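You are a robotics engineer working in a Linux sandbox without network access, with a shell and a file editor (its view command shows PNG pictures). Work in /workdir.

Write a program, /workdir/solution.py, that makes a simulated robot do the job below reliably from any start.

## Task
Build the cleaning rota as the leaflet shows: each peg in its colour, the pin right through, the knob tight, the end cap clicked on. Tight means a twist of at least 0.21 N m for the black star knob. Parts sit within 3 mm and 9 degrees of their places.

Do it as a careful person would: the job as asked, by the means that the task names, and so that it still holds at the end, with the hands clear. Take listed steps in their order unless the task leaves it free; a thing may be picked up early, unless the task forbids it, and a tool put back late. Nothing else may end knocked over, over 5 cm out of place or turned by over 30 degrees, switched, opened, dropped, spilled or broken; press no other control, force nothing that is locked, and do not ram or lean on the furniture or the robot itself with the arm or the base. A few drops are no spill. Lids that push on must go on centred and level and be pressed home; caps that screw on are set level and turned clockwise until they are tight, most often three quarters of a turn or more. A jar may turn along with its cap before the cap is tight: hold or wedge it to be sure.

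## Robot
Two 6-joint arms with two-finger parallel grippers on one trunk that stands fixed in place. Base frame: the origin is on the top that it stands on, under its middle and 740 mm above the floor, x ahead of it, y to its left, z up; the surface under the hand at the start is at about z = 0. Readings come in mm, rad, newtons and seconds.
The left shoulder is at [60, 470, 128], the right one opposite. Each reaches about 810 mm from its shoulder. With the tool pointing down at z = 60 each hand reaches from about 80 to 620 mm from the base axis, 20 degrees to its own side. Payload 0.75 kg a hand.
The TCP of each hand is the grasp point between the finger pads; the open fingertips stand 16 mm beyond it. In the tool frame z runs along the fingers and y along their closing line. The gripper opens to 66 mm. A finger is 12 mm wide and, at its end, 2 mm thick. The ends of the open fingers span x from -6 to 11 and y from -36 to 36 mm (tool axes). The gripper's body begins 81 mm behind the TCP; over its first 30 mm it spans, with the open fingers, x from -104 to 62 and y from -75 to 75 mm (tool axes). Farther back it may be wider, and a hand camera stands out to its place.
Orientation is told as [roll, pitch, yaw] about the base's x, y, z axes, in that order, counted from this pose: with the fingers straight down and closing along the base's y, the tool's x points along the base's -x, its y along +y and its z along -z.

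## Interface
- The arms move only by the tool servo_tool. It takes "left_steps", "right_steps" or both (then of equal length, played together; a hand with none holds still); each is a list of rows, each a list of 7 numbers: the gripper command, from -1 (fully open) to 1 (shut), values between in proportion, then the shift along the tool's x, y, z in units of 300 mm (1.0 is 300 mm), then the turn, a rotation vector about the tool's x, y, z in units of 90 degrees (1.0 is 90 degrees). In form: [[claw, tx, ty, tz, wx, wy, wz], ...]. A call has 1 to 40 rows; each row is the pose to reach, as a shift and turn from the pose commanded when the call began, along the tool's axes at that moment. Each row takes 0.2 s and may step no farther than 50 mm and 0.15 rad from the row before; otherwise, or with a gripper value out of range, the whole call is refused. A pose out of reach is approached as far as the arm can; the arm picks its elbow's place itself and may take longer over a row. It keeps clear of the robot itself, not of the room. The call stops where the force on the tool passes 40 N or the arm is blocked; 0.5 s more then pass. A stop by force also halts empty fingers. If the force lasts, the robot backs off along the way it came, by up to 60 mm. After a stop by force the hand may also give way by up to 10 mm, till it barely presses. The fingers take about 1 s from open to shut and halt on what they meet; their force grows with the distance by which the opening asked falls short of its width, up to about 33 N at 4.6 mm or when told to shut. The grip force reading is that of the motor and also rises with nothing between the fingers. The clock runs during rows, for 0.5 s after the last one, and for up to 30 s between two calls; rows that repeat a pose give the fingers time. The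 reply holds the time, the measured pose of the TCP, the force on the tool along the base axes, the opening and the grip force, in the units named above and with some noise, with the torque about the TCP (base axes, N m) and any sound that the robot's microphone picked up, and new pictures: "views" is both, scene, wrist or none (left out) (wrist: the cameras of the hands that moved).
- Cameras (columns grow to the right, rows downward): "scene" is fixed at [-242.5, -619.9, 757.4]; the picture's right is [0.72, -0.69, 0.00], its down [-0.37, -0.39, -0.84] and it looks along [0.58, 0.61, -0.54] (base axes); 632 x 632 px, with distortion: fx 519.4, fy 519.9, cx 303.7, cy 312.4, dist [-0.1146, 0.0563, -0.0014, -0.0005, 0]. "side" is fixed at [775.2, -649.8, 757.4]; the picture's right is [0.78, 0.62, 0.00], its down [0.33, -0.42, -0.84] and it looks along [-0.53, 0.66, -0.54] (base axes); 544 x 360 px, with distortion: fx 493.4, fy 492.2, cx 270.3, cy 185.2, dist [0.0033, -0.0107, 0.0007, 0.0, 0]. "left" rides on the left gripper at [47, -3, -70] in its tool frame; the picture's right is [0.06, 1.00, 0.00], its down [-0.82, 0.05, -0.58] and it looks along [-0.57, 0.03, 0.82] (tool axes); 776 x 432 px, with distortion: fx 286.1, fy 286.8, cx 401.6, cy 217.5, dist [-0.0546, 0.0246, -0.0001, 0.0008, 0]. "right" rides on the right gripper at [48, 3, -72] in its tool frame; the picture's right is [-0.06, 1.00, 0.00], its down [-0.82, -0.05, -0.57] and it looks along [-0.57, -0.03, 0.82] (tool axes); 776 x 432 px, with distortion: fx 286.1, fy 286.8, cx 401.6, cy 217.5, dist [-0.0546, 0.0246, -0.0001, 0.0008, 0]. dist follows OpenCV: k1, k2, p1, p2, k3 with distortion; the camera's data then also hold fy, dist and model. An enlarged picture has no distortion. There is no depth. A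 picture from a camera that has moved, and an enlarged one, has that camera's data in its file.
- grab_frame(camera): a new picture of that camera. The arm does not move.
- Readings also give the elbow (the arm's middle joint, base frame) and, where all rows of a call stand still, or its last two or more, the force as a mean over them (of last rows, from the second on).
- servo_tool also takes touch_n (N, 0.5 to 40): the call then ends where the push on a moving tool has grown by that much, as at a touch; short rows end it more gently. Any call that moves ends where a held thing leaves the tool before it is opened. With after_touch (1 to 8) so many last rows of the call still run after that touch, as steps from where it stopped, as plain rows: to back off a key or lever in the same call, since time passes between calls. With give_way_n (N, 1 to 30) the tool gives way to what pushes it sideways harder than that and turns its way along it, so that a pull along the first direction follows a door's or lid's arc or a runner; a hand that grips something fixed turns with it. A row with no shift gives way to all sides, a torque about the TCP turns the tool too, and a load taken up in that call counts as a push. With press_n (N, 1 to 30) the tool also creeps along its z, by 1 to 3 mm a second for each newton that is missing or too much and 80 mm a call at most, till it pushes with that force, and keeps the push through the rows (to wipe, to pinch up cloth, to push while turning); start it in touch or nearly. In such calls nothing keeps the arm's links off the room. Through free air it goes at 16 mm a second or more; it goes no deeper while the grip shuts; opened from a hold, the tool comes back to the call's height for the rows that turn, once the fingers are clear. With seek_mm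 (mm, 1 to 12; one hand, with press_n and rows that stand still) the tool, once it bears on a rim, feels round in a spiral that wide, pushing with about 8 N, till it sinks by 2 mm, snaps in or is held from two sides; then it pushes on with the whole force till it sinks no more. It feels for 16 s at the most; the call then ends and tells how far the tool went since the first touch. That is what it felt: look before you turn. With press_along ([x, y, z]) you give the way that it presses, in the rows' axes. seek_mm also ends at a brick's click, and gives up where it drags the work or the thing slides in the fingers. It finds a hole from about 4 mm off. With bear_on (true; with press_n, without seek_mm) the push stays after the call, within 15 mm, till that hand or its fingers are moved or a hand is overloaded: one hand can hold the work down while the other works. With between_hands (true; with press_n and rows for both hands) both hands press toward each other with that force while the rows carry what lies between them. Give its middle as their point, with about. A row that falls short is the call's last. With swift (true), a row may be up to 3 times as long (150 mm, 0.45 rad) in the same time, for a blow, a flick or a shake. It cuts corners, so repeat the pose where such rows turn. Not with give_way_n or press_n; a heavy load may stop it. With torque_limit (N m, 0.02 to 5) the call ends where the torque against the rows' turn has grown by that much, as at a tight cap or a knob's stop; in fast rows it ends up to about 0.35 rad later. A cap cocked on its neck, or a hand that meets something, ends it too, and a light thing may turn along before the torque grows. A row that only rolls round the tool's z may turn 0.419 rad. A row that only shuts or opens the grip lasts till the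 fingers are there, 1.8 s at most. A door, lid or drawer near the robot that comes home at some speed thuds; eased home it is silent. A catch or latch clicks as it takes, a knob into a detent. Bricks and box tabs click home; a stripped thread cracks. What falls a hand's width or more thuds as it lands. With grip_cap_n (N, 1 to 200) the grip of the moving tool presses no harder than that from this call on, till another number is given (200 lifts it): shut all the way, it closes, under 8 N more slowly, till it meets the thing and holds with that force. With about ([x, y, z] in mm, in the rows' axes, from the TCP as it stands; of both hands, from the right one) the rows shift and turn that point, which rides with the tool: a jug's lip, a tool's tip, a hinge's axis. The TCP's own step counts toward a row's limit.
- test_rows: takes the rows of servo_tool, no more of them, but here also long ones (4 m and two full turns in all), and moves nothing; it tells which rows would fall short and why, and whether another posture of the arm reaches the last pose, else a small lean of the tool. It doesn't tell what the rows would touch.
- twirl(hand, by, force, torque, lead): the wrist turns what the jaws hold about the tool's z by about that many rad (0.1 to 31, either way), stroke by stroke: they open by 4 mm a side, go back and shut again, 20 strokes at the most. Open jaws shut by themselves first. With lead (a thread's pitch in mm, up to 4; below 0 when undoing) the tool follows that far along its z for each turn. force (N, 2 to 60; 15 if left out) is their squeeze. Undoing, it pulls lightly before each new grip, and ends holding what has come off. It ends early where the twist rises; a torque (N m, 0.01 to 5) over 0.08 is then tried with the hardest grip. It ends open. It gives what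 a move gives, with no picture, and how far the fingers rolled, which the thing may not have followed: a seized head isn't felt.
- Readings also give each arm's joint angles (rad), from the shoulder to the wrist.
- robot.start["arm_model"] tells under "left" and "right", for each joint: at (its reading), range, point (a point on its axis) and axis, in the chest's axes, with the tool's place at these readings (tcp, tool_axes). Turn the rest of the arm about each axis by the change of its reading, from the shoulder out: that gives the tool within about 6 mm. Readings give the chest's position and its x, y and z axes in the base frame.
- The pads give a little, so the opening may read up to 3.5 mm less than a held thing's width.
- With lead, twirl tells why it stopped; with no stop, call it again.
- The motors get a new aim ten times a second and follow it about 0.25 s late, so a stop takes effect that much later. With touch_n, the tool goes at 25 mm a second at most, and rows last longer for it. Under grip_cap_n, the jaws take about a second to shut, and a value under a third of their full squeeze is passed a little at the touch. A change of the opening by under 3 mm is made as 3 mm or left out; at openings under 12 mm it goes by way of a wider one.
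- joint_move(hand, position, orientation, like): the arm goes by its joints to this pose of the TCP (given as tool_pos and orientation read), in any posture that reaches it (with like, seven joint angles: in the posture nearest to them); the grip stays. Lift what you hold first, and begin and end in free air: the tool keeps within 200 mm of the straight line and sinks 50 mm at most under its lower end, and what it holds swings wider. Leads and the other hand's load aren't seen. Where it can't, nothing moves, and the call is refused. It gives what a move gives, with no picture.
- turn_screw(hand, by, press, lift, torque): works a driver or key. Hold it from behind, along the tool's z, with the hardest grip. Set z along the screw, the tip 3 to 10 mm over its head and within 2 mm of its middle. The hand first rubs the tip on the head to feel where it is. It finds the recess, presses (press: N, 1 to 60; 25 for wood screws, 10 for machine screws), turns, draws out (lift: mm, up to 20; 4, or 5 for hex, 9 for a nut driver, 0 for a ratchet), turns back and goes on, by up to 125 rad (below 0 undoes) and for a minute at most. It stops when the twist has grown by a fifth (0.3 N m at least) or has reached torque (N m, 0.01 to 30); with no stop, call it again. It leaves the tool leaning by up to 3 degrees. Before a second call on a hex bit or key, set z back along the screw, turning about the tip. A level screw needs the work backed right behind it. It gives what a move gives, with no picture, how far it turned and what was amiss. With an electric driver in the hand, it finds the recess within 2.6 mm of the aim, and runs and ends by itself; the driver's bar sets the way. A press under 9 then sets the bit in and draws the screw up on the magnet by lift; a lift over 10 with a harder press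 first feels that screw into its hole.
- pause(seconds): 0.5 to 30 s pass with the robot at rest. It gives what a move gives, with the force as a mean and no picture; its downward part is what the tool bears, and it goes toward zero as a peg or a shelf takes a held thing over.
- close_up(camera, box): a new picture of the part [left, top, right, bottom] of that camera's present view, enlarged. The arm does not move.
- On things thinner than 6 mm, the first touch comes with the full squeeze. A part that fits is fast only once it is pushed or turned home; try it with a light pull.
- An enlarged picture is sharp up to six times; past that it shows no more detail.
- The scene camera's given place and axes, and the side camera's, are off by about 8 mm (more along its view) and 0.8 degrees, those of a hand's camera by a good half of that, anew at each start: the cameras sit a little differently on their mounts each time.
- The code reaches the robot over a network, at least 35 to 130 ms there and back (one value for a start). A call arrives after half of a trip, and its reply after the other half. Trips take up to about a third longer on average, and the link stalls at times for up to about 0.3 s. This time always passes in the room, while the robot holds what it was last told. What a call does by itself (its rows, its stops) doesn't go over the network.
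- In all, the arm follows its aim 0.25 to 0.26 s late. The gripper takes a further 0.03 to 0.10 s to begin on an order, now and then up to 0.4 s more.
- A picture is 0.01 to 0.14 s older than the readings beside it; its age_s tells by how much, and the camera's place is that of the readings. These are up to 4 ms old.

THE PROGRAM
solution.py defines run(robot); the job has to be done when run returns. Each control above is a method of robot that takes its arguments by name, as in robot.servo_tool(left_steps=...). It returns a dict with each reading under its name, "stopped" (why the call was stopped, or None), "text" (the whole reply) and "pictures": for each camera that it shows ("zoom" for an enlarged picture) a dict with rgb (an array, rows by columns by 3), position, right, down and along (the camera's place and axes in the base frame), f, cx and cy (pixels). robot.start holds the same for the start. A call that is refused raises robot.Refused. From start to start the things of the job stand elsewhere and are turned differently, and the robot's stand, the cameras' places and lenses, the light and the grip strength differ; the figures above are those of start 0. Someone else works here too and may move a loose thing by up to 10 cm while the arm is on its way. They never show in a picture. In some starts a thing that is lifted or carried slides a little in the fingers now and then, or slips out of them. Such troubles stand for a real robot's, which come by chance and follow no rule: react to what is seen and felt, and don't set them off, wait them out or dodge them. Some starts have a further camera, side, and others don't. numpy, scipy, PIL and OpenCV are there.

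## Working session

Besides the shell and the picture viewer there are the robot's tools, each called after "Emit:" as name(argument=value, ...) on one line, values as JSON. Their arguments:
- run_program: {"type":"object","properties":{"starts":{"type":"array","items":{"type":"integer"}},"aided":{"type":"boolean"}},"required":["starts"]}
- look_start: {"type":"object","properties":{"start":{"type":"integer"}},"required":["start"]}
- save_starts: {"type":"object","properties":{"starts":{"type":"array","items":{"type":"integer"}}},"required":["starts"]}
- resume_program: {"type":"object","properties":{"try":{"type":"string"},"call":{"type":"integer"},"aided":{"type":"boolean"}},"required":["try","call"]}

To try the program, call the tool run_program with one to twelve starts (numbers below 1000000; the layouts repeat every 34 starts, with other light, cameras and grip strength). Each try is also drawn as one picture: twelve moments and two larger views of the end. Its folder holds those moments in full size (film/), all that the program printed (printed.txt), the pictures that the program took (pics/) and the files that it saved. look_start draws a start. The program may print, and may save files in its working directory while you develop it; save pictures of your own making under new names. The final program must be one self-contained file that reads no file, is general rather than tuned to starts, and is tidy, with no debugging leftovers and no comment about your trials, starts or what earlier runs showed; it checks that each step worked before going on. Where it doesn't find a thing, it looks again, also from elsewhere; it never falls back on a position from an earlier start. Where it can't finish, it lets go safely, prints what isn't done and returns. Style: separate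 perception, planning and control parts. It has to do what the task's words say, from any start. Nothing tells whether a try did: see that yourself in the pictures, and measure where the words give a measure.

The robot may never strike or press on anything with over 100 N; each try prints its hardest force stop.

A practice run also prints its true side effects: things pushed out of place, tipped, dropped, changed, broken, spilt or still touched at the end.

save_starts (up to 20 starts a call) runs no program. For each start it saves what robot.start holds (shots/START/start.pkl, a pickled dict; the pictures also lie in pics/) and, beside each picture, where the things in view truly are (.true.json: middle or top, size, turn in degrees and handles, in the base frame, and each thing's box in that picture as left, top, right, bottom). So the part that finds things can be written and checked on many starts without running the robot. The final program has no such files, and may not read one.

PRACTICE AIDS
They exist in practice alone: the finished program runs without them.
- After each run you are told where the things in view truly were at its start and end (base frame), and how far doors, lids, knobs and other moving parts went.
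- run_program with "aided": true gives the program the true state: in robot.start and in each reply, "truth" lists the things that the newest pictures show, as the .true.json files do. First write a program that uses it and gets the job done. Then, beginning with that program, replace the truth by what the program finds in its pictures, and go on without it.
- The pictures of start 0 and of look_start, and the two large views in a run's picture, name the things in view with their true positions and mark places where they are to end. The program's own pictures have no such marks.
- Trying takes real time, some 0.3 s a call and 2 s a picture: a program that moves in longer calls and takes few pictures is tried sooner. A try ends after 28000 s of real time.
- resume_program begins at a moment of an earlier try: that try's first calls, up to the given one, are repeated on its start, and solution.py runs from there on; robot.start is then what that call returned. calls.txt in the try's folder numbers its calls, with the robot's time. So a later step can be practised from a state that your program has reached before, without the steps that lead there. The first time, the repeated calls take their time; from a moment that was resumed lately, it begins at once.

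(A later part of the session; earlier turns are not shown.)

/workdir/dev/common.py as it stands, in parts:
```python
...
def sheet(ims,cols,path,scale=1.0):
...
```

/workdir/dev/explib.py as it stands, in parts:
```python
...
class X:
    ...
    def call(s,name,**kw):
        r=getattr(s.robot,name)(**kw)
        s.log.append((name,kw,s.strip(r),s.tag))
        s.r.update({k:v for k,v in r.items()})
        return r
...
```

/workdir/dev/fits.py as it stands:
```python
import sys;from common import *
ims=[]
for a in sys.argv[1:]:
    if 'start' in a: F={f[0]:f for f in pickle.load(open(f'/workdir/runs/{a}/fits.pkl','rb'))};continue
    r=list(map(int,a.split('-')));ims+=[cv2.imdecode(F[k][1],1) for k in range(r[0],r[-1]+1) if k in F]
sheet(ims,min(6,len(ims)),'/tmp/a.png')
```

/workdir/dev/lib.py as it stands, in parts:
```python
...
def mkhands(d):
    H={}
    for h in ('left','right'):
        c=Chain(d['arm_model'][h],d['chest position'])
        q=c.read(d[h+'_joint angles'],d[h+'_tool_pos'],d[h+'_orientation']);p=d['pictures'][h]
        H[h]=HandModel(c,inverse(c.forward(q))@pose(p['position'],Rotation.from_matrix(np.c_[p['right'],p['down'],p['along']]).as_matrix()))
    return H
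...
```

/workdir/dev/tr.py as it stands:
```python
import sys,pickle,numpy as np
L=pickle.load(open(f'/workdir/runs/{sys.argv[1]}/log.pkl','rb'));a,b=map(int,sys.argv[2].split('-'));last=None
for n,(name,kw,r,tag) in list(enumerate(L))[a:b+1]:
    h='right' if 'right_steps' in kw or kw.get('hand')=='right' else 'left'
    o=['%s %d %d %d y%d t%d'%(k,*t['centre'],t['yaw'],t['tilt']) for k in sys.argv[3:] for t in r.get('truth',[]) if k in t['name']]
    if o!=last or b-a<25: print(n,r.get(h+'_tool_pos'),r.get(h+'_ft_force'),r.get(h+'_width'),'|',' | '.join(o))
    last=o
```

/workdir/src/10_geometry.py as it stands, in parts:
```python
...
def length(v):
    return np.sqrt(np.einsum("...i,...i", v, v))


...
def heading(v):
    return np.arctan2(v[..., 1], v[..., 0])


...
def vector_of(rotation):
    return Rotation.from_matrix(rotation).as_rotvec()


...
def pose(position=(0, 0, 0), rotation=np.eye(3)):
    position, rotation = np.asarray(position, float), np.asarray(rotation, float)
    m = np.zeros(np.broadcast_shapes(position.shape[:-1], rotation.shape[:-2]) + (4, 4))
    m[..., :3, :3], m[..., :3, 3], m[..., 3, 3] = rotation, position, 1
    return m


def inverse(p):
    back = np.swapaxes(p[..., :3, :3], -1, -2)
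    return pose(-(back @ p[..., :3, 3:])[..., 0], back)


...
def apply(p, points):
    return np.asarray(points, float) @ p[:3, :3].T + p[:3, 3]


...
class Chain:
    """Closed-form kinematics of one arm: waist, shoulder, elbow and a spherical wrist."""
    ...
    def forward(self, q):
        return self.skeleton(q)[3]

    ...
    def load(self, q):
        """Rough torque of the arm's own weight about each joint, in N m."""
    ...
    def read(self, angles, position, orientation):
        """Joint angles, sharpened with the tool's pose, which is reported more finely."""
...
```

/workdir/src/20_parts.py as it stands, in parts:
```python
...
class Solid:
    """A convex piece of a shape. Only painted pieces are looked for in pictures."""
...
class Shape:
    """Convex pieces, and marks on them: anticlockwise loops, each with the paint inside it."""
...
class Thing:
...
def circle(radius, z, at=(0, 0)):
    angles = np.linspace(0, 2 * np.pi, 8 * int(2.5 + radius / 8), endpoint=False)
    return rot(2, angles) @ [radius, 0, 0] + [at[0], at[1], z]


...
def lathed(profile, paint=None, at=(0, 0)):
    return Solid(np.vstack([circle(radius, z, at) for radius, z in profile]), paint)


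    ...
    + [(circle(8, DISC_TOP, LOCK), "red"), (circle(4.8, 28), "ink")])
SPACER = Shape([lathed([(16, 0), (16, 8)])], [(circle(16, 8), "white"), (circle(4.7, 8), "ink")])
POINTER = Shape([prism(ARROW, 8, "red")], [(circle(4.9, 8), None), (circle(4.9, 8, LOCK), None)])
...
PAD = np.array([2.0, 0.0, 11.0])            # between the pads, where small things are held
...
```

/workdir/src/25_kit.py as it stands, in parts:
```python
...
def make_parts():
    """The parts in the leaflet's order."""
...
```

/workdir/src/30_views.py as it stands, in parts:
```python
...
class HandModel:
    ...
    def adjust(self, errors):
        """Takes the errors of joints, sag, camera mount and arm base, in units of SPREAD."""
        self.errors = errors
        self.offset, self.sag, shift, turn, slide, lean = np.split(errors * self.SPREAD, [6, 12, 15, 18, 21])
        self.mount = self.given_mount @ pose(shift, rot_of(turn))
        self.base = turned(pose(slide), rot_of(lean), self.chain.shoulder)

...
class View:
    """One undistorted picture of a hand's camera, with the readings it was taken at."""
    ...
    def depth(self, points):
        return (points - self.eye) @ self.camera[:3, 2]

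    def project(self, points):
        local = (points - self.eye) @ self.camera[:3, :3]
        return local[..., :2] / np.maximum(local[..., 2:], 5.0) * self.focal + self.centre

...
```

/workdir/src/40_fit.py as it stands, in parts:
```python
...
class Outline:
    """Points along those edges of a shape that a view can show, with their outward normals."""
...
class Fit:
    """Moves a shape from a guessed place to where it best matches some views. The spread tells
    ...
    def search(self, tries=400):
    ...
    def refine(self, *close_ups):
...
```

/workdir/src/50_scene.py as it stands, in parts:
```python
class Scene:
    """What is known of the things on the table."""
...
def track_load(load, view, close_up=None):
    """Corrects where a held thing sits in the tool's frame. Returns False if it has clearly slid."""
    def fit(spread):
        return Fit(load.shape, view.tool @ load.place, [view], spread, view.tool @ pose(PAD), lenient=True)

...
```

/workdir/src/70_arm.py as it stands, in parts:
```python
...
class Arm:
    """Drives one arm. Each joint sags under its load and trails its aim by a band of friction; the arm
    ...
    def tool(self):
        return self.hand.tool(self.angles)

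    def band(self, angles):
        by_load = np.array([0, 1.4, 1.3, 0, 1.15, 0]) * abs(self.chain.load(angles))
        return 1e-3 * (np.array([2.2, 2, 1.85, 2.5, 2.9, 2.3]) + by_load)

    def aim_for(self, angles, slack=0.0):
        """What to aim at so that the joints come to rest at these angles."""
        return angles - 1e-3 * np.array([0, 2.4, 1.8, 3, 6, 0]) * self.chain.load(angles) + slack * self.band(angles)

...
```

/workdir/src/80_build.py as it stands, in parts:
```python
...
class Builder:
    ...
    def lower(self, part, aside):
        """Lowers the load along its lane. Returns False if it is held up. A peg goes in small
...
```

```bash
cd /workdir/dev && head -60 ../runs/030_start17/trace.txt | cut -c1-170; python3 tr.py 030_start17 44-53 board spacer; cat ../runs/030_start17/printed.txt | head
```

```text
50 SURVEY 24
50 found spa 0.84 dis 0.84 poi 0.68 pin 0.48 red 0.80 ora 0.87 yel 0.69 gre 0.80 blu 1.10 pur 0.81 bla 0.85 whi 0.70 col 0.76 kno 0.65 cap 0.86 pla 0.99
50 SPACER left 0.0 0.2  t111 cpu32
52   track spacer  #1 s0.74 v1.00 [0.0 0.2 0.1 0 0 0]
57   shut 30.1 [1.0 0.3 -0.1] [-0.7 0.3 -0.4]
59   held #2 s0.43 v0.76 [1.0 0 -0.7 0.1 -3.3 0] or #3 s0.43 v0.76 [1.0 0 -0.6 0 -5.0 0]
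61   held #4 s0.60 v0.76 [0.3 -0.1 -0.4 0.1 -0.8 0] or #5 s0.58 v0.76 [0.1 -0.1 -0.3 0 -4.0 0]
61   track board  #6 s0.31 v0.37 [0.0 1.3 0.4 0 0 -0.4]
64   down 98 0.61 -0.44 0.43 4.2
66   held #7 s0.58 v0.76 [0.1 0 -0.1 0 -0.1 0] or #8 s0.58 v0.76 [0.2 0 -0.4 0 -0.2 0]
66    zoom #9 s0.62 v1.60 [-0.2 0 0.2 0.1 -0.2 0]
66   track board  #10 s0.32 v0.39 [-0.1 0.2 0.2 0 0 0.2]
67   down 96 -0.39 -0.16 0.04 4.8
68   down 94.5 -0.33 0.09 -0.47 4.4
69   down 93.2 0.35 0.07 0.18 3.9
70   down 90.8 0.17 0.29 -0.49 4.7
71   down 88.5 0.01 0.51 -0.08 5.0
72   down 81.2 0.22 0.49 0.14 3.9
73   down 73.9 -0.30 -0.26 -0.32 5.0
74   down 66.6 -0.33 0.01 1.01 4.3
75   down 59.3 -0.03 -0.39 -0.61 4.0
76   down 52.0 0.46 -0.79 0.39 5.0
77   down 44.7 0.48 0.24 0.03 5.1
78   down 37.4 0.09 0.50 -0.34 4.4
79   down 30.1 -0.40 0.16 0.45 4.6
80   down 22.8 -0.13 -0.24 -0.73 4.3
81   down 15.5 -0.33 1.39 0.62 4.4
82   down 14 0.76 -0.46 0.50 3.1
85   track spacer FAR #11 s0.46 v0.88 [-1.4 8.6 3.6 -5.8 -1.3 -0.1]
94   track board  #12 s0.30 v2.06 [-0.1 5.0 -0.5 0 0.1 -0.1]
94   track spacer FAR #13 s0.35 v2.32 [0.2 -5.4 -2.0 6.3 0.3 1.5]
94 DISC left 0.0 0.2  t206 cpu34
97   track disc  #14 s0.90 v0.64 [0.1 -0.1 0.3 0 0 0]
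102   shut 27.3 [-0.3 0.2 -0.5] [0.1 0.1 0.4]
104   held #15 s0.88 v0.43 [0.2 0 -0.1 -0.2 -0.6 0] or #16 s0.88 v0.43 [0.2 0 -0.1 -0.2 -0.6 0]
106   held #17 s0.84 v0.43 [0 0 0 0 0 0] or #18 s0.84 v0.43 [0 0 0 0 0 0]
106   track board  #19 s0.00 v0.00 [0.0 0 0 0 0 0]
109   down 90 0.15 -0.19 0.07 0.8
110   held #20 s0.84 v0.43 [0.0 0 0 0 0 0] or #21 s0.84 v0.43 [0.0 0 0 0 0 0]
110   track board  #22 s0.00 v0.00 [0.0 0 0 0 0 0]
111   down 88 -0.23 0.29 -0.34 2.0
112   down 86.5 0.14 -0.21 0.09 1.4
113   down 85.2 -0.21 0.14 -0.34 1.5
114   down 82.8 -0.31 0.43 -1.15 8.6
115   down 80.5 -1.11 1.19 -2.63 13.3
116   more 82.3 17.3
117   down 72.7 -2.41 2.37 -9.76 37.5
118 STOP stopped in row 2 (left hand): the force on the tool passed its limit at 42 N (the readings are from after the stop); the commanded pose is now the measured one
118 SETBACK disc stopped in row 2 (left hand): the force on the tool passed its limit at 42 N (the readings are from after the stop); the commanded pose is now the measur
121   held #23 s0.33 v0.43 [0.4 0.5 -0.5 -0.1 2.2 0.7] SLID #24 s0.89 v0.43 [0.0 0 0 -1.2 11.8 0.9]
127   track disc  #25 s0.89 v0.59 [0.5 -0.1 0.7 0 0 0.7]
178 SURVEY 24
186   track board  #26 s0.74 v2.06 [0.2 0 -0.2 0 0.1 0]
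186   track spacer  #27 s0.11 v2.33 [0.1 0.3 -0.6 -0.2 0 0]
186 found dis 0.85 poi 0.69 pin 0.49 red 0.79 ora 0.82 yel 0.64 gre 0.78 blu 1.07 pur 0.80 bla 0.86 whi 0.70 col 0.75 kno 0.63 cap 0.91 pla 1.00
186 DISC left 0.0 0.2  t392 cpu59
189   track disc  #28 s0.86 v0.59 [-0.3 0.4 0.3 0 0 0.1]
194   shut 27.3 [-0.5 0 -0.5] [0.0 -0.4 0.2]
196   held #29 s0.84 v0.46 [0 0 0 -0.4 -0.2 0] or #30 s0.84 v0.46 [0 0 0 -0.4 -0.2 0]
198   held #31 s0.82 v0.46 [0 0 0 0 0 0] or #32 s0.82 v0.46 [0 0 0 0 0 0]
44 [295.4, 62.5, 255.7] [-5.9, 9.7, -4.9] 66.1 | board 231 222 55 y-13 t0 | spacer 466 302 4 y94 t0
45 [243.2, 79.9, 254.2] [-5.2, 12.4, -7.5] 66.1 | board 231 222 55 y-13 t0 | spacer 466 302 4 y94 t0
46 [243.2, 79.8, 254.3] [-3.9, 10.8, -6.7] 66.1 | board 231 222 55 y-13 t0 | spacer 466 302 4 y94 t0
47 [85.1, 169.6, 256.1] [1.5, -10.9, 3.6] 66.1 | board 231 222 55 y-13 t0 | spacer 466 302 4 y94 t0
48 [85.1, 169.8, 256.1] [0.7, -11.1, 2.7] 66.1 | board 231 222 55 y-13 t0 | spacer 466 302 4 y94 t0
49 [133.2, 57.6, 253.7] [-1.7, 11.9, -4.8] 66.1 | board 231 222 55 y-13 t0 | spacer 466 302 4 y94 t0
50 [133.3, 57.5, 253.8] [-1.5, 10.6, -5.8] 66.1 | board 231 222 55 y-13 t0 | spacer 466 302 4 y94 t0
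51 [465.3, 302.5, 57.1] [3.4, -1.8, 3.6] 40.9 | board 238 252 55 y-13 t0 | spacer 466 302 4 y94 t0
52 [465.2, 302.5, 56.9] [2.8, -1.9, 3.2] 40.9 | board 238 252 55 y-13 t0 | spacer 466 302 4 y94 t0
53 [468.2, 305.5, 38.4] [-0.9, 0.8, 3.9] 40.9 | board 238 252 55 y-13 t0 | spacer 466 302 4 y94 t0
disc: stopped in row 2 (left hand): the force on the tool passed its limit at 42 N (the readings are from after the stop); the commanded pose is now the measured one
disc: it does not go in
disc: it does not go in
disc: stopped in row 2 (left hand): the force on the tool passed its limit at 42 N (the readings are from after the stop); the commanded pose is now the measured one
Not done: disc, pointer, pin, red peg, orange peg, yellow peg, green peg, blue peg, purple peg, black peg, white peg, collar, knob, cap, plate
```

```bash
cd /workdir/dev && cat > sc.py <<'E'
import sys,re,glob,collections,numpy as np
D=collections.defaultdict(list);F=collections.defaultdict(list)
for pat in sys.argv[1:]:
  for f in sorted(glob.glob(f'/workdir/runs/{pat}/trace.txt')):
    run=f.split('/')[-2].replace('_start',':');cur=None;stage='';base=None
    for l in open(f):
        w=l.split()
        if len(w)<2: continue
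        if w[1].isupper() and w[1] not in('STOP','SOUND'): cur=w[1].lower() if w[2:3]!=['PEG'] else 'peg';stage='take' if w[1] not in('SURVEY','SETBACK') else 'insp';base=None
        if w[1]=='shut': stage='fit'
        if w[1] in('down','more'):
            p=float(w[-1])
            if base is None: base=p;F[cur].append([0,run+'@'+w[0]])
            F[cur][-1][0]=max(F[cur][-1][0],p-base)
        m=re.search(r'track (\w+)( peg)? (FAR)? #(\d+) s([\d.]+) v([\d.]+)',l)
        if m and float(m[6])>.1: D[('peg' if m[2] else m[1]),stage].append((float(m[5]),float(m[6]),run+'#'+m[4]))
for k,v in sorted(D.items()):
    v.sort();print(*k,len(v),'med %.2f'%v[len(v)//2][0],*['%.2f/%.1f %s'%x for x in v[:4]],sep='  ')
for k,v in F.items():
    v.sort();print(k,len(v),'med %.1f'%v[len(v)//2][0],*['%.1f %s'%tuple(x) for x in v[-5:]],sep='  ')
E
python3 sc.py '030_start[124]' 030_start12 030_start27 029_start0
```

```text
board    1  med 0.76  0.76/1.2 029:0#1
board  fit  182  med 0.80  0.63/0.1 030:4#174  0.65/0.1 030:4#179  0.65/0.1 030:4#189  0.67/0.1 030:2#184
board  insp  32  med 0.78  0.69/0.2 030:27#263  0.70/0.1 030:27#259  0.70/0.2 030:27#271  0.71/0.2 030:27#261
cap  fit  2  med 0.88  0.85/2.2 029:0#93  0.88/0.7 029:0#55
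cap  take  1  med 0.90  0.90/0.7 029:0#45
collar  fit  3  med 0.65  0.51/0.6 030:1#205  0.65/0.6 029:0#23  0.71/0.7 030:27#221
collar  take  3  med 0.70  0.67/1.0 029:0#13  0.70/1.0 030:1#195  0.75/1.0 030:27#211
disc    1  med 0.80  0.80/1.8 029:0#3
disc  fit  123  med 0.75  0.21/0.3 030:2#265  0.24/0.3 030:12#125  0.25/0.2 030:12#140  0.25/0.3 030:12#120
disc  insp  15  med 0.35  0.33/1.8 030:2#232  0.34/1.7 030:1#239  0.34/1.9 030:2#249  0.34/1.9 030:2#242
disc  take  5  med 0.86  0.82/0.7 030:27#12  0.85/0.7 030:1#21  0.86/0.6 030:12#18  0.87/0.6 030:2#12
knob  fit  5  med 0.61  0.51/2.1 029:0#92  0.58/0.8 029:0#44  0.61/0.8 030:1#216  0.62/0.8 029:0#34
knob  insp  4  med 0.54  0.46/2.5 030:27#257  0.54/2.5 030:1#251  0.54/2.5 030:1#261  0.54/2.5 030:1#233
knob  take  3  med 0.62  0.61/1.0 030:27#222  0.62/1.0 029:0#24  0.64/1.0 030:1#206
peg    7  med 0.61  0.49/1.6 029:0#12  0.53/1.6 029:0#11  0.59/1.8 029:0#8  0.61/1.5 029:0#6
peg  fit  88  med 0.60  0.30/1.6 030:4#212  0.35/1.4 030:2#229  0.37/0.8 030:4#236  0.38/1.4 030:4#219
peg  insp  60  med 0.45  0.20/0.6 030:2#238  0.23/1.7 030:1#248  0.25/2.1 030:1#243  0.26/1.7 030:1#246
peg  take  58  med 0.78  0.12/0.6 030:27#111  0.12/0.8 030:12#73  0.31/0.6 030:2#246  0.34/0.6 030:4#231
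pin    1  med 0.67  0.67/1.8 029:0#5
pin  fit  11  med 0.66  0.24/1.8 030:12#107  0.55/0.5 030:4#76  0.57/0.6 030:27#54  0.64/1.7 030:4#211
pin  insp  15  med 0.34  0.23/2.0 030:12#78  0.24/1.6 030:1#223  0.27/1.6 030:4#242  0.27/1.8 030:27#247
pin  take  5  med 0.55  0.52/0.9 030:12#39  0.54/0.8 030:1#48  0.55/0.9 030:2#37  0.57/0.9 030:27#39
plate  fit  2  med 0.77  0.44/0.9 029:0#78  0.77/1.1 029:0#94
plate  take  1  med 0.69  0.69/0.6 029:0#57
pointer    1  med 0.84  0.84/1.9 029:0#4
pointer  fit  24  med 0.83  0.29/1.8 030:12#106  0.72/0.8 030:27#46  0.75/0.8 030:27#53  0.77/0.4 030:2#51
pointer  insp  15  med 0.30  0.17/1.2 030:27#246  0.21/1.3 030:1#222  0.24/1.4 030:1#240  0.29/1.8 030:12#112
pointer  take  5  med 0.90  0.88/1.0 030:4#50  0.89/1.0 030:1#37  0.90/1.0 030:12#28  0.90/1.0 030:2#22
spacer  fit  6  med 0.22  0.20/0.6 030:1#20  0.21/0.7 030:12#17  0.21/0.7 030:4#39  0.22/0.8 030:2#11
spacer  take  6  med 0.72  0.62/1.0 030:27#1  0.68/1.0 030:4#1  0.69/1.0 030:1#1  0.72/1.0 030:12#7
spacer  5  med 9.7  4.2 030:12@86  4.3 030:27@64  9.7 030:2@68  14.6 030:1@67  25.5 030:4@64
disc  5  med 5.3  3.7 030:4@161  3.9 030:2@107  5.3 030:12@123  20.1 030:27@99  22.9 030:1@115
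pointer  5  med 4.0  0.9 030:1@163  3.9 030:4@196  4.0 030:12@159  4.3 030:27@153  4.6 030:2@141
pin  5  med 5.5  2.5 030:4@230  5.2 030:2@186  5.5 030:1@198  7.6 030:12@194  8.9 030:27@187
peg  41  med 3.5  6.7 030:2@240  6.8 030:1@378  8.0 030:1@409  8.3 030:4@299  8.9 030:27@220
collar  3  med 2.7  0.8 029:0@24  2.7 030:1@511  9.4 030:27@657
knob  3  med 2.1  1.1 029:0@50  2.1 030:1@541  4.1 030:27@692
cap  1  med 5.0  5.0 029:0@141
plate  1  med 16.5  16.5 029:0@171
```

```bash
cd /workdir/dev && cat > t63.py <<'E'
from lib import *
for r in (1,2,4,12,27):
    S=pickle.load(open(f'/workdir/runs/030_start{r}/state.pkl','rb'));S.pop('maps');last=None;o=[]
    for n,s in sorted(S.items()):
        p=s['parts']['board']['place']
        if p is None: continue
        y=round(np.degrees(heading(p[:3,0]))/5)*5
        if y!=last:o.append((n,y));last=y
    print(r,o)
E
python3 t63.py; sed -n 8,32p ../runs/030_start4/trace.txt | cut -c1-130; grep -n "down\|more" ../runs/030_start1/trace.txt | sed -n 22,45p | awk '{printf "%s %s %s %s %s %s; ", $2,$3,$4,$5,$6,$7}'
```

```text
1 [(49, -105), (621, 75), (767, -105)]
2 [(50, -80), (617, -170)]
4 [(50, -85), (702, 95), (761, -85)]
12 [(50, -90), (301, 0), (415, 90), (501, -180)]
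27 [(50, -85), (823, 95)]
61   track board  #6 s0.83 v0.37 [-0.3 0 0.2 0 0 -0.1]
64   down 98 0.09 -0.65 0.08 0.4
66   held #7 s0.71 v0.71 [0.3 -0.1 -0.1 0 -0.6 0] or #8 s0.72 v0.72 [0.8 -0.1 -1.0 0.1 -0.6 0]
66    zoom #9 s0.64 v1.51 [0.1 0 -0.2 0.3 0.2 -0.1]
66   track board  #10 s0.83 v0.35 [0.1 -0.1 0.2 0 0 0.1]
67   down 96 -0.01 0.09 -0.28 1.1
68   down 94.5 0.10 -0.00 0.14 2.3
69   down 93.2 0.33 -0.17 0.38 1.8
70   down 90.8 -0.55 0.17 -0.65 2.5
71   down 88.5 -0.25 0.17 -1.67 10.3
72   down 81.2 -0.13 0.14 -8.82 20.9
73   more 89.6 25.9
76   held #11 s0.68 v0.71 [0.1 -0.1 0 0 0.2 0] or #12 s0.66 v0.72 [0.8 0 -1.4 0 1.3 0]
76   track board  #13 s0.84 v0.37 [-0.2 -0.2 -0.3 0 0 -0.1]
79   down 98 0.05 -0.06 -0.47 1.9
81   held #14 s0.69 v0.71 [0.1 0.1 -0.2 -0.1 0.3 0] or #15 s0.70 v0.71 [0.7 0 -1.5 0 1.3 0]
81    zoom #16 s0.65 v1.50 [0 0 -0.1 0 0.9 -0.1]
81   track board  #17 s0.83 v0.35 [0.2 0.3 0.3 0 0 0]
82   down 96 0.08 0.56 -0.90 2.2
83   down 94.5 0.90 -0.42 0.79 1.7
84   down 93.2 -0.61 -0.38 -0.27 2.8
85   down 92.5 0.21 0.13 0.87 3.8
86   down 90.8 0.75 0.39 0.08 3.7
87   down 88.5 -0.15 0.51 -1.93 10.1
88   down 81.2 -0.34 0.34 -8.98 22.5
down 14 -0.70 0.81 -0.26 4.1; down 90 -0.48 -0.36 -0.14 1.0; down 88 0.41 -0.27 -0.05 0.7; down 86.5 0.18 0.03 0.48 1.8; down 85.2 0.09 0.01 0.02 2.2; down 82.8 0.19 0.07 -0.64 6.3; down 80.5 0.10 0.11 -2.85 15.8; more 83.1 23.9   ; down 90 -0.20 0.20 -0.17 2.1; down 88 -0.11 0.22 -0.39 2.0; down 86.5 0.60 -0.09 0.84 1.0; down 85.2 -0.37 0.40 -0.13 2.5; down 82.8 0.25 -0.03 -0.64 4.7; down 80.5 0.14 0.01 -2.99 14.3; more 77.7 3.1   ; down 72.7 -1.64 0.31 -1.00 3.9; down 64.9 -1.07 0.71 -1.16 4.3; down 57.1 -0.27 0.58 0.01 5.5; down 49.3 0.19 0.51 0.68 5.7; down 41.5 0.96 0.20 -0.16 4.6; down 33.7 1.10 0.07 1.21 4.2; down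 25.9 0.99 0.24 -0.43 4.7; down 18.1 1.14 0.47 0.65 4.8; down 10.3 0.88 -0.26 -0.25 4.5; 
```

```bash
cd /workdir/dev && cat > att.py <<'E'
import sys,re,glob
for pat in sys.argv[1:]:
  for f in sorted(glob.glob(f'/workdir/runs/{pat}/trace.txt')):
    o=[];first=None
    for l in open(f):
        w=l.split()
        if len(w)<3: continue
        if w[1].isupper() and w[1] not in('STOP','SOUND','SURVEY','SETBACK','END'): o.append([w[1][:3].lower(),0,[]]);first=None
        if w[1]=='down' and o:
            first=first or w[2]
            o[-1][1]+=w[2]==first
        if w[1]=='more' and o: o[-1][2].append(w[2])
    print(f.split('/')[-2],*['%s%d%s'%(a,b,'('+','.join(c)+')' if c else '') for a,b,c in o if b>1 or c])
E
python3 att.py '030*' '029*'; python3 fits.py 030_start4 10 13 17 9 16; ls ../runs/030_start4/pics | sed -n 28,40p
```

```text
030_start1 spa2 dis2(83.1,77.7)
030_start12 pin2(10.8) whi2 red3
030_start17 dis1(82.3) dis8(53.7,5.7,5.8,55.0,5.7,55.2,84.0,5.8) dis8(5.7,5.8,5.6,54.9,6.0,84.1,84.4,6.3)
030_start2 spa1(60.4) gre2 blu2 yel2 ora2
030_start27 dis2(54.3) col1(41.3)
030_start4 spa5(89.6,90.2,90.7,92.2) pin1(31.5,5.7) ora2
029_start0 pla3(9.3,9.3)
029_left.png
032_left.json
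032_left.png
034_left.json
034_left.png
037_left.json
037_left.png
039_left.json
039_left.png
042_left.json
042_left.png
045_left.json
045_left.png
```

View /tmp/a.png

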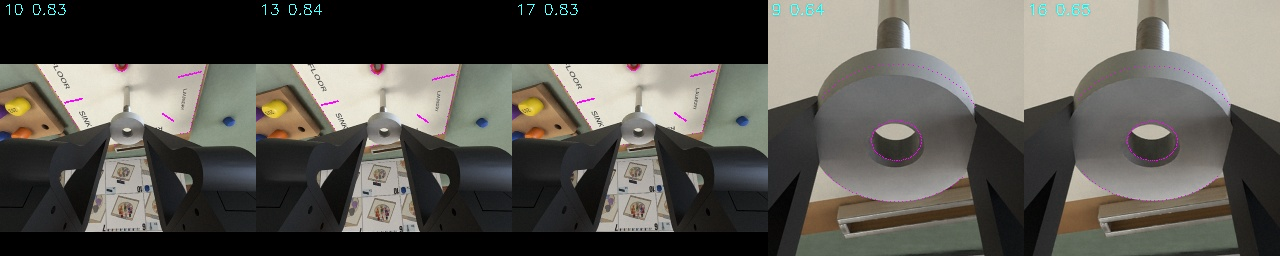

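```bash
cd /workdir/dev && cat >> lib.py <<'E'
class Past:
    """A finished run: views and state by trace call."""
    def __init__(s,run):
        s.run=run;s.L=pickle.load(open(f'/workdir/runs/{run}/log.pkl','rb'));s.S=pickle.load(open(f'/workdir/runs/{run}/state.pkl','rb'));s.maps=s.S.pop('maps');s.H=mkhands(s.L[0][2])
        for h,(e,t) in zip(s.H.values(),s.S[max(s.S)]['hands']): h.adjust(e);h.table=t
        files={c:sorted(glob.glob(f'/workdir/runs/{run}/pics/*_{c}.png'),key=lambda f:int(os.path.basename(f).split('_')[0])) for c in ('left','right','zoom')}
        for c in files:
            k=sum(c in r['pictures'] for _,_,r,_ in s.L[1:]);files[c]=files[c][len(files[c])-k:] if k else []
        s.pics={};last=None
        for n,(name,kw,r,tag) in list(enumerate(s.L))[1:]:
            if 'left_tool_pos' in r: last=r
            for c,p in r['pictures'].items():
                if c in files: s.pics[n]=(files[c].pop(0),kw['camera'] if c=='zoom' else c,p,last,c=='zoom')
        s.T=[l.split() for l in open(f'/workdir/runs/{run}/trace.txt') if l[:1].isdigit()]
    def view(s,n):
        f,h,p,r,z=s.pics[n];H=s.H[h]
        v=View(dict(p,rgb=np.array(Image.open(f))[...,:3]),H,H.chain.read(r[h+'_joint angles'],r[h+'_tool_pos'],r[h+'_orientation']),r[h+'_width']);v.call=n;v.exposure=.77 if z else 1;return v
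    def scene(s,n):
        sc=Scene(make_parts(),[h.chain.shoulder for h in s.H.values()]);S=s.S[n]
        for p in sc.parts+sc.holders+[sc.board]: vars(p).update(S['parts'][p.name])
        sc.fixed,sc.clutter=([Thing(Shape([Solid(c) for c in cs]),pl) for cs,pl in S[k]] for k in ('fixed','clutter'));sc.bare,sc.tidy=(m.astype(float) for m in s.maps);return sc
def drawfit(fit,v,size=384,zoom=1.3):
    m=apply(fit.place,fit.shape.middle);c=v.project(m);r=min(330,max(20,zoom*fit.shape.radius*v.focal[0]/max(v.depth(m),30)));k=size/2/r
    im=cv2.warpAffine(v.rgb,np.array([[k,0,size/2-k*c[0]],[0,k,size/2-k*c[1]]]),(size,size),flags=cv2.INTER_CUBIC)
    for p in v.project(Outline(fit.shape,fit.place,v,fit.screens).points): cv2.circle(im,tuple(int(a) for a in np.rint((p-c)*k+size/2)),0 if k<1.5 else 1,(255,0,255),-1)
    return im
E
cat > t64.py <<'E'
from lib import *
NEW=Shape([lathed([(16,0),(16,8)])],[(circle(16,8),'white'),(circle(16,0),None),(circle(5.65,8),None)])
ims=[]
for r in (4,1,2,12,27,17):
    P=Past(f'030_start{r}');n=[n for n in P.pics if P.pics[n][4]][0];v,z=P.view(n-1),P.view(n);held=P.S[n]['load'][1];first=[P.S[k]['load'][1] for k in sorted(P.S) if P.S[k]['load'] and k>n-14][0]
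    f=Fit(NEW,v.tool@first,[v],[1.5,.5,1.5,.5,3,.5],v.tool@pose(PAD),lenient=True).search().refine().refine(z).refine()
    h=inverse(v.tool)@f.place;print(r,'first',first[:3,3],first[:2,2]*57,'old',held[:3,3],held[:2,2]*57,'new',h[:3,3],h[:2,2]*57,'%.2f'%f.score);ims.append(drawfit(f,z))
sheet(ims,3,'/tmp/a.png')
E
python3 t64.py
```

```text
4 first [ 3.2  -0.02 17.72] [-14.72   0.18] old [ 4.57 -0.16 17.22] [-10.88   0.69] new [ 3.79 -0.33 17.61] [-14.98   0.24] 0.74
1 first [ 1.82  0.03 17.19] [ 0.05 -0.24] old [ 3.58 -0.01 11.35] [ 9.88 -0.01] new [ 1.86 -0.15 16.31] [ 0.53 -0.5 ] 0.79
2 first [-0.93  0.04 16.61] [26.98 -0.26] old [ 1.06 -0.27 14.74] [28.68 -0.15] new [-0.19 -0.01 16.72] [24.79 -0.23] 0.75
12 first [ 2.31  0.01 16.73] [ 0.15 -0.1 ] old [ 3.02 -0.01 15.87] [3.58 0.32] new [ 2.08 -0.01 16.89] [ 0.69 -0.23] 0.78
27 first [ 2.17 -0.01 16.95] [0.4  0.08] old [ 2.74 -0.4  15.56] [4.6  0.18] new [ 2.57 -0.27 15.97] [-3.93 -0.59] 0.68
17 first [ 2.99 -0.02 17.14] [-0.14  0.15] old [ 3.65 -0.11 16.26] [4.34 0.45] new [ 3.3  -0.02 16.33] [ 0.53 -0.09] 0.69
```

View /tmp/a.png

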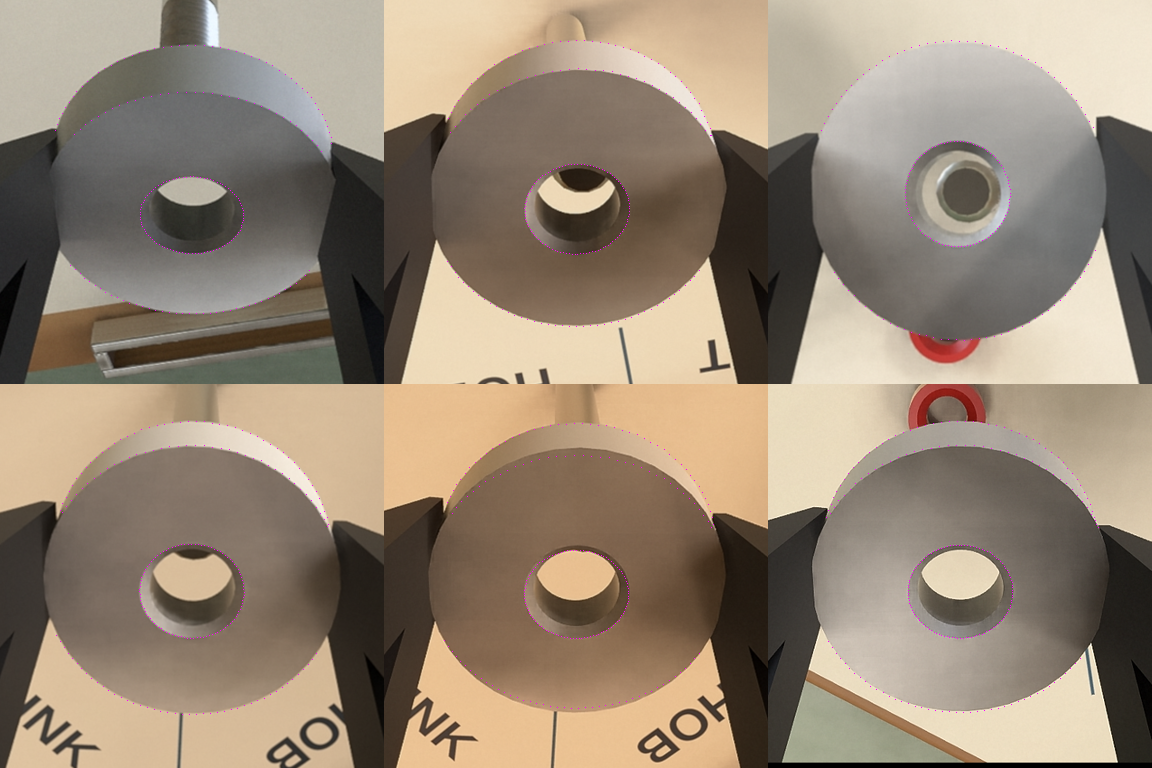

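```bash
cd /workdir && python3 - <<'E'
import re
p='src/20_parts.py';s=open(p).read()
s=s.replace('''SPACER = Shape([lathed([(16, 0), (16, 8)])], [(circle(16, 8), "white"), (circle(4.7, 8), "ink")])''','''SPACER = Shape([lathed([(16, 0), (16, 8)])], [(circle(16, 8), "white"), (circle(16, 0), None), (circle(5.65, 8), None)])''')
open(p,'w').write(s)
E
cd dev
cat > t65.py <<'E'
from lib import *
names=sys.argv[1].split(',');ims=[];PARTS={p.name:p for p in make_parts()}
for r in sys.argv[2:]:
    P=Past(r);cur=None
    for n in sorted(P.pics):
        ld=P.S.get(n-1,{}).get('load')
        if not ld: cur=None;continue
        if not any(k in ld[0] for k in names) or P.pics[n][4]: continue
        if cur is None: cur=Thing(PARTS[ld[0]].shape,ld[1]);first=ld[1];done=False;k=0
        if done: continue
        v=P.view(n);z=P.view(n+1) if n+1 in P.pics and P.pics[n+1][4] else None;k+=1
        ok=track_load(cur,v,z)
        if z or (k==3 and ld[0]=='disc'):
            done=True;h=cur.place;f=Fit(cur.shape,v.tool@h,[z or v],np.ones(6));im=drawfit(f,z or v,300,1.2);cv2.putText(im,r[-7:]+' %d'%n,(3,14),0,.5,(0,255,255));ims.append(im)
            print(r[-2:],n,ld[0],'moved',h[:3,3]-first[:3,3],vector_of(h[:3,:3]@first[:3,:3].T)*57,ok)
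sheet(ims[:15],min(5,len(ims)),'/tmp/a.png')
E
python3 t65.py spacer,collar,knob,cap,plate 029_start0 030_start1 030_start27 030_start4 030_start2
```

```text
t0 22 collar moved [ 0.06 -0.31 -0.74] [ 0.73 -0.82  0.02] True
t0 48 knob moved [-0.27 -0.25  0.09] [ 0.04 -0.54  0.08] True
t0 139 cap moved [ 0.61 -0.31 -0.59] [-0.05  2.25  0.08] True
t1 68 spacer moved [ 0.03 -0.18 -0.85] [-0.29 -0.4   0.12] True
t1 512 collar moved [ 0.7  -0.17 -1.03] [-0.42 -0.73  0.03] True
t1 542 knob moved [ 0.4  -0.17 -0.86] [-0.18 -0.04 -0.14] True
27 65 spacer moved [ 0.   -0.33 -0.98] [-0.17 -0.79  0.01] True
27 658 collar moved [ 0.17 -0.34 -0.64] [-0.08 -0.97 -0.  ] True
27 693 knob moved [-0.26 -0.28 -0.24] [-0.14 -0.41 -0.05] True
t4 65 spacer moved [ 0.59 -0.31 -0.12] [ 0.03  0.27 -0.1 ] True
t2 69 spacer moved [ 0.64 -0.06  0.18] [0.05 2.03 0.01] True
```

View /tmp/a.png

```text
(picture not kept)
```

```bash
cd /workdir/dev && cat > t66.py <<'E'
from lib import *
np.set_printoptions(precision=1,suppress=True,linewidth=170,formatter={'float':lambda x:'%5.1f'%x})
def seqs(run):
    P=Past(run);out=[];cur=None
    D={int(w[0]):w[2:] for w in P.T if w[1]=='down'}
    for n,(name,kw,r,_) in enumerate(P.L):
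        if name=='joint_move':
            h=kw['hand'];c=P.H[h].chain;q=c.read(r[h+'_joint angles'],r[h+'_tool_pos'],r[h+'_orientation']);aim=np.array(kw['like'])[Chain.JOINTS]*c.sign
            if cur is None or n>cur[-1][0]+3: cur=[];out.append((P.S[n-1]['load'][0],c,cur))
            cur.append((n,aim,q,D.get(n),r['t']-[x[2]['t'] for x in P.L[:n] if 't' in x[2]][-1]))
    return out
if __name__=='__main__':
  for a in sys.argv[1:]:
    run,*ks=a.split(':');S=seqs(run)
    if not ks: print(run,*['%d:%s r%d %.2f'%(k,nm[:3],length((c.forward(s[0][2])[:3,3]-c.shoulder)[:2]),np.sqrt(np.mean([float(x[3][1])**2+float(x[3][2])**2 for x in s[3:] if x[3]]))) for k,(nm,c,s) in enumerate(S) if 'peg' in nm and len(s)>5],sep=' | ')
    for k in ks:
        nm,c,s=S[int(k)];A=Arm.__new__(Arm);A.chain=c;print(run,nm,'band',A.band(s[0][2])*1e3);last=s[0]
        for x in s:
            n,aim,q,d,dt=x;print(n,'%.1f'%dt,'dq',(q-last[2])*1e3,'trail',(aim-A.aim_for(q))*1e3,*(d or []));last=x
E
python3 t66.py 030_start1 030_start2 030_start4 030_start12 030_start27
```

```text
030_start1 | 6:whi r292 0.50 | 7:gre r196 0.40 | 8:red r301 0.50 | 9:blu r198 0.67 | 10:bla r269 0.41 | 11:yel r238 0.36 | 12:ora r279 0.37 | 13:pur r224 0.78
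030_start2 | 4:whi r469 0.60 | 5:gre r586 1.07 | 6:gre r585 0.57 | 7:red r652 0.65 | 8:blu r419 0.95 | 9:blu r421 0.52 | 10:bla r419 0.47 | 11:yel r504 0.74 | 12:yel r503 0.46 | 13:ora r607 1.10 | 14:ora r606 0.67 | 15:pur r398 0.45
030_start4 | 8:whi r440 0.59 | 9:gre r617 0.40 | 10:red r474 0.58 | 11:blu r373 0.57 | 12:bla r405 0.72 | 13:yel r450 0.47 | 14:ora r474 0.74 | 15:ora r474 0.47 | 16:pur r369 0.46
030_start12 | 5:whi r376 0.83 | 6:whi r377 0.64 | 8:red r455 0.63 | 9:red r455 0.87 | 10:red r452 0.45 | 11:blu r415 0.43 | 12:bla r485 0.49 | 13:yel r381 0.25 | 14:ora r412 0.37 | 15:pur r459 0.51 | 16:gre r371 0.81
030_start27 | 5:whi r655 0.64 | 6:gre r588 0.60 | 7:red r622 0.40 | 8:blu r306 0.46 | 9:ora r582 0.45 | 10:pur r286 0.37 | 11:yel r397 0.55 | 12:bla r311 0.72
```

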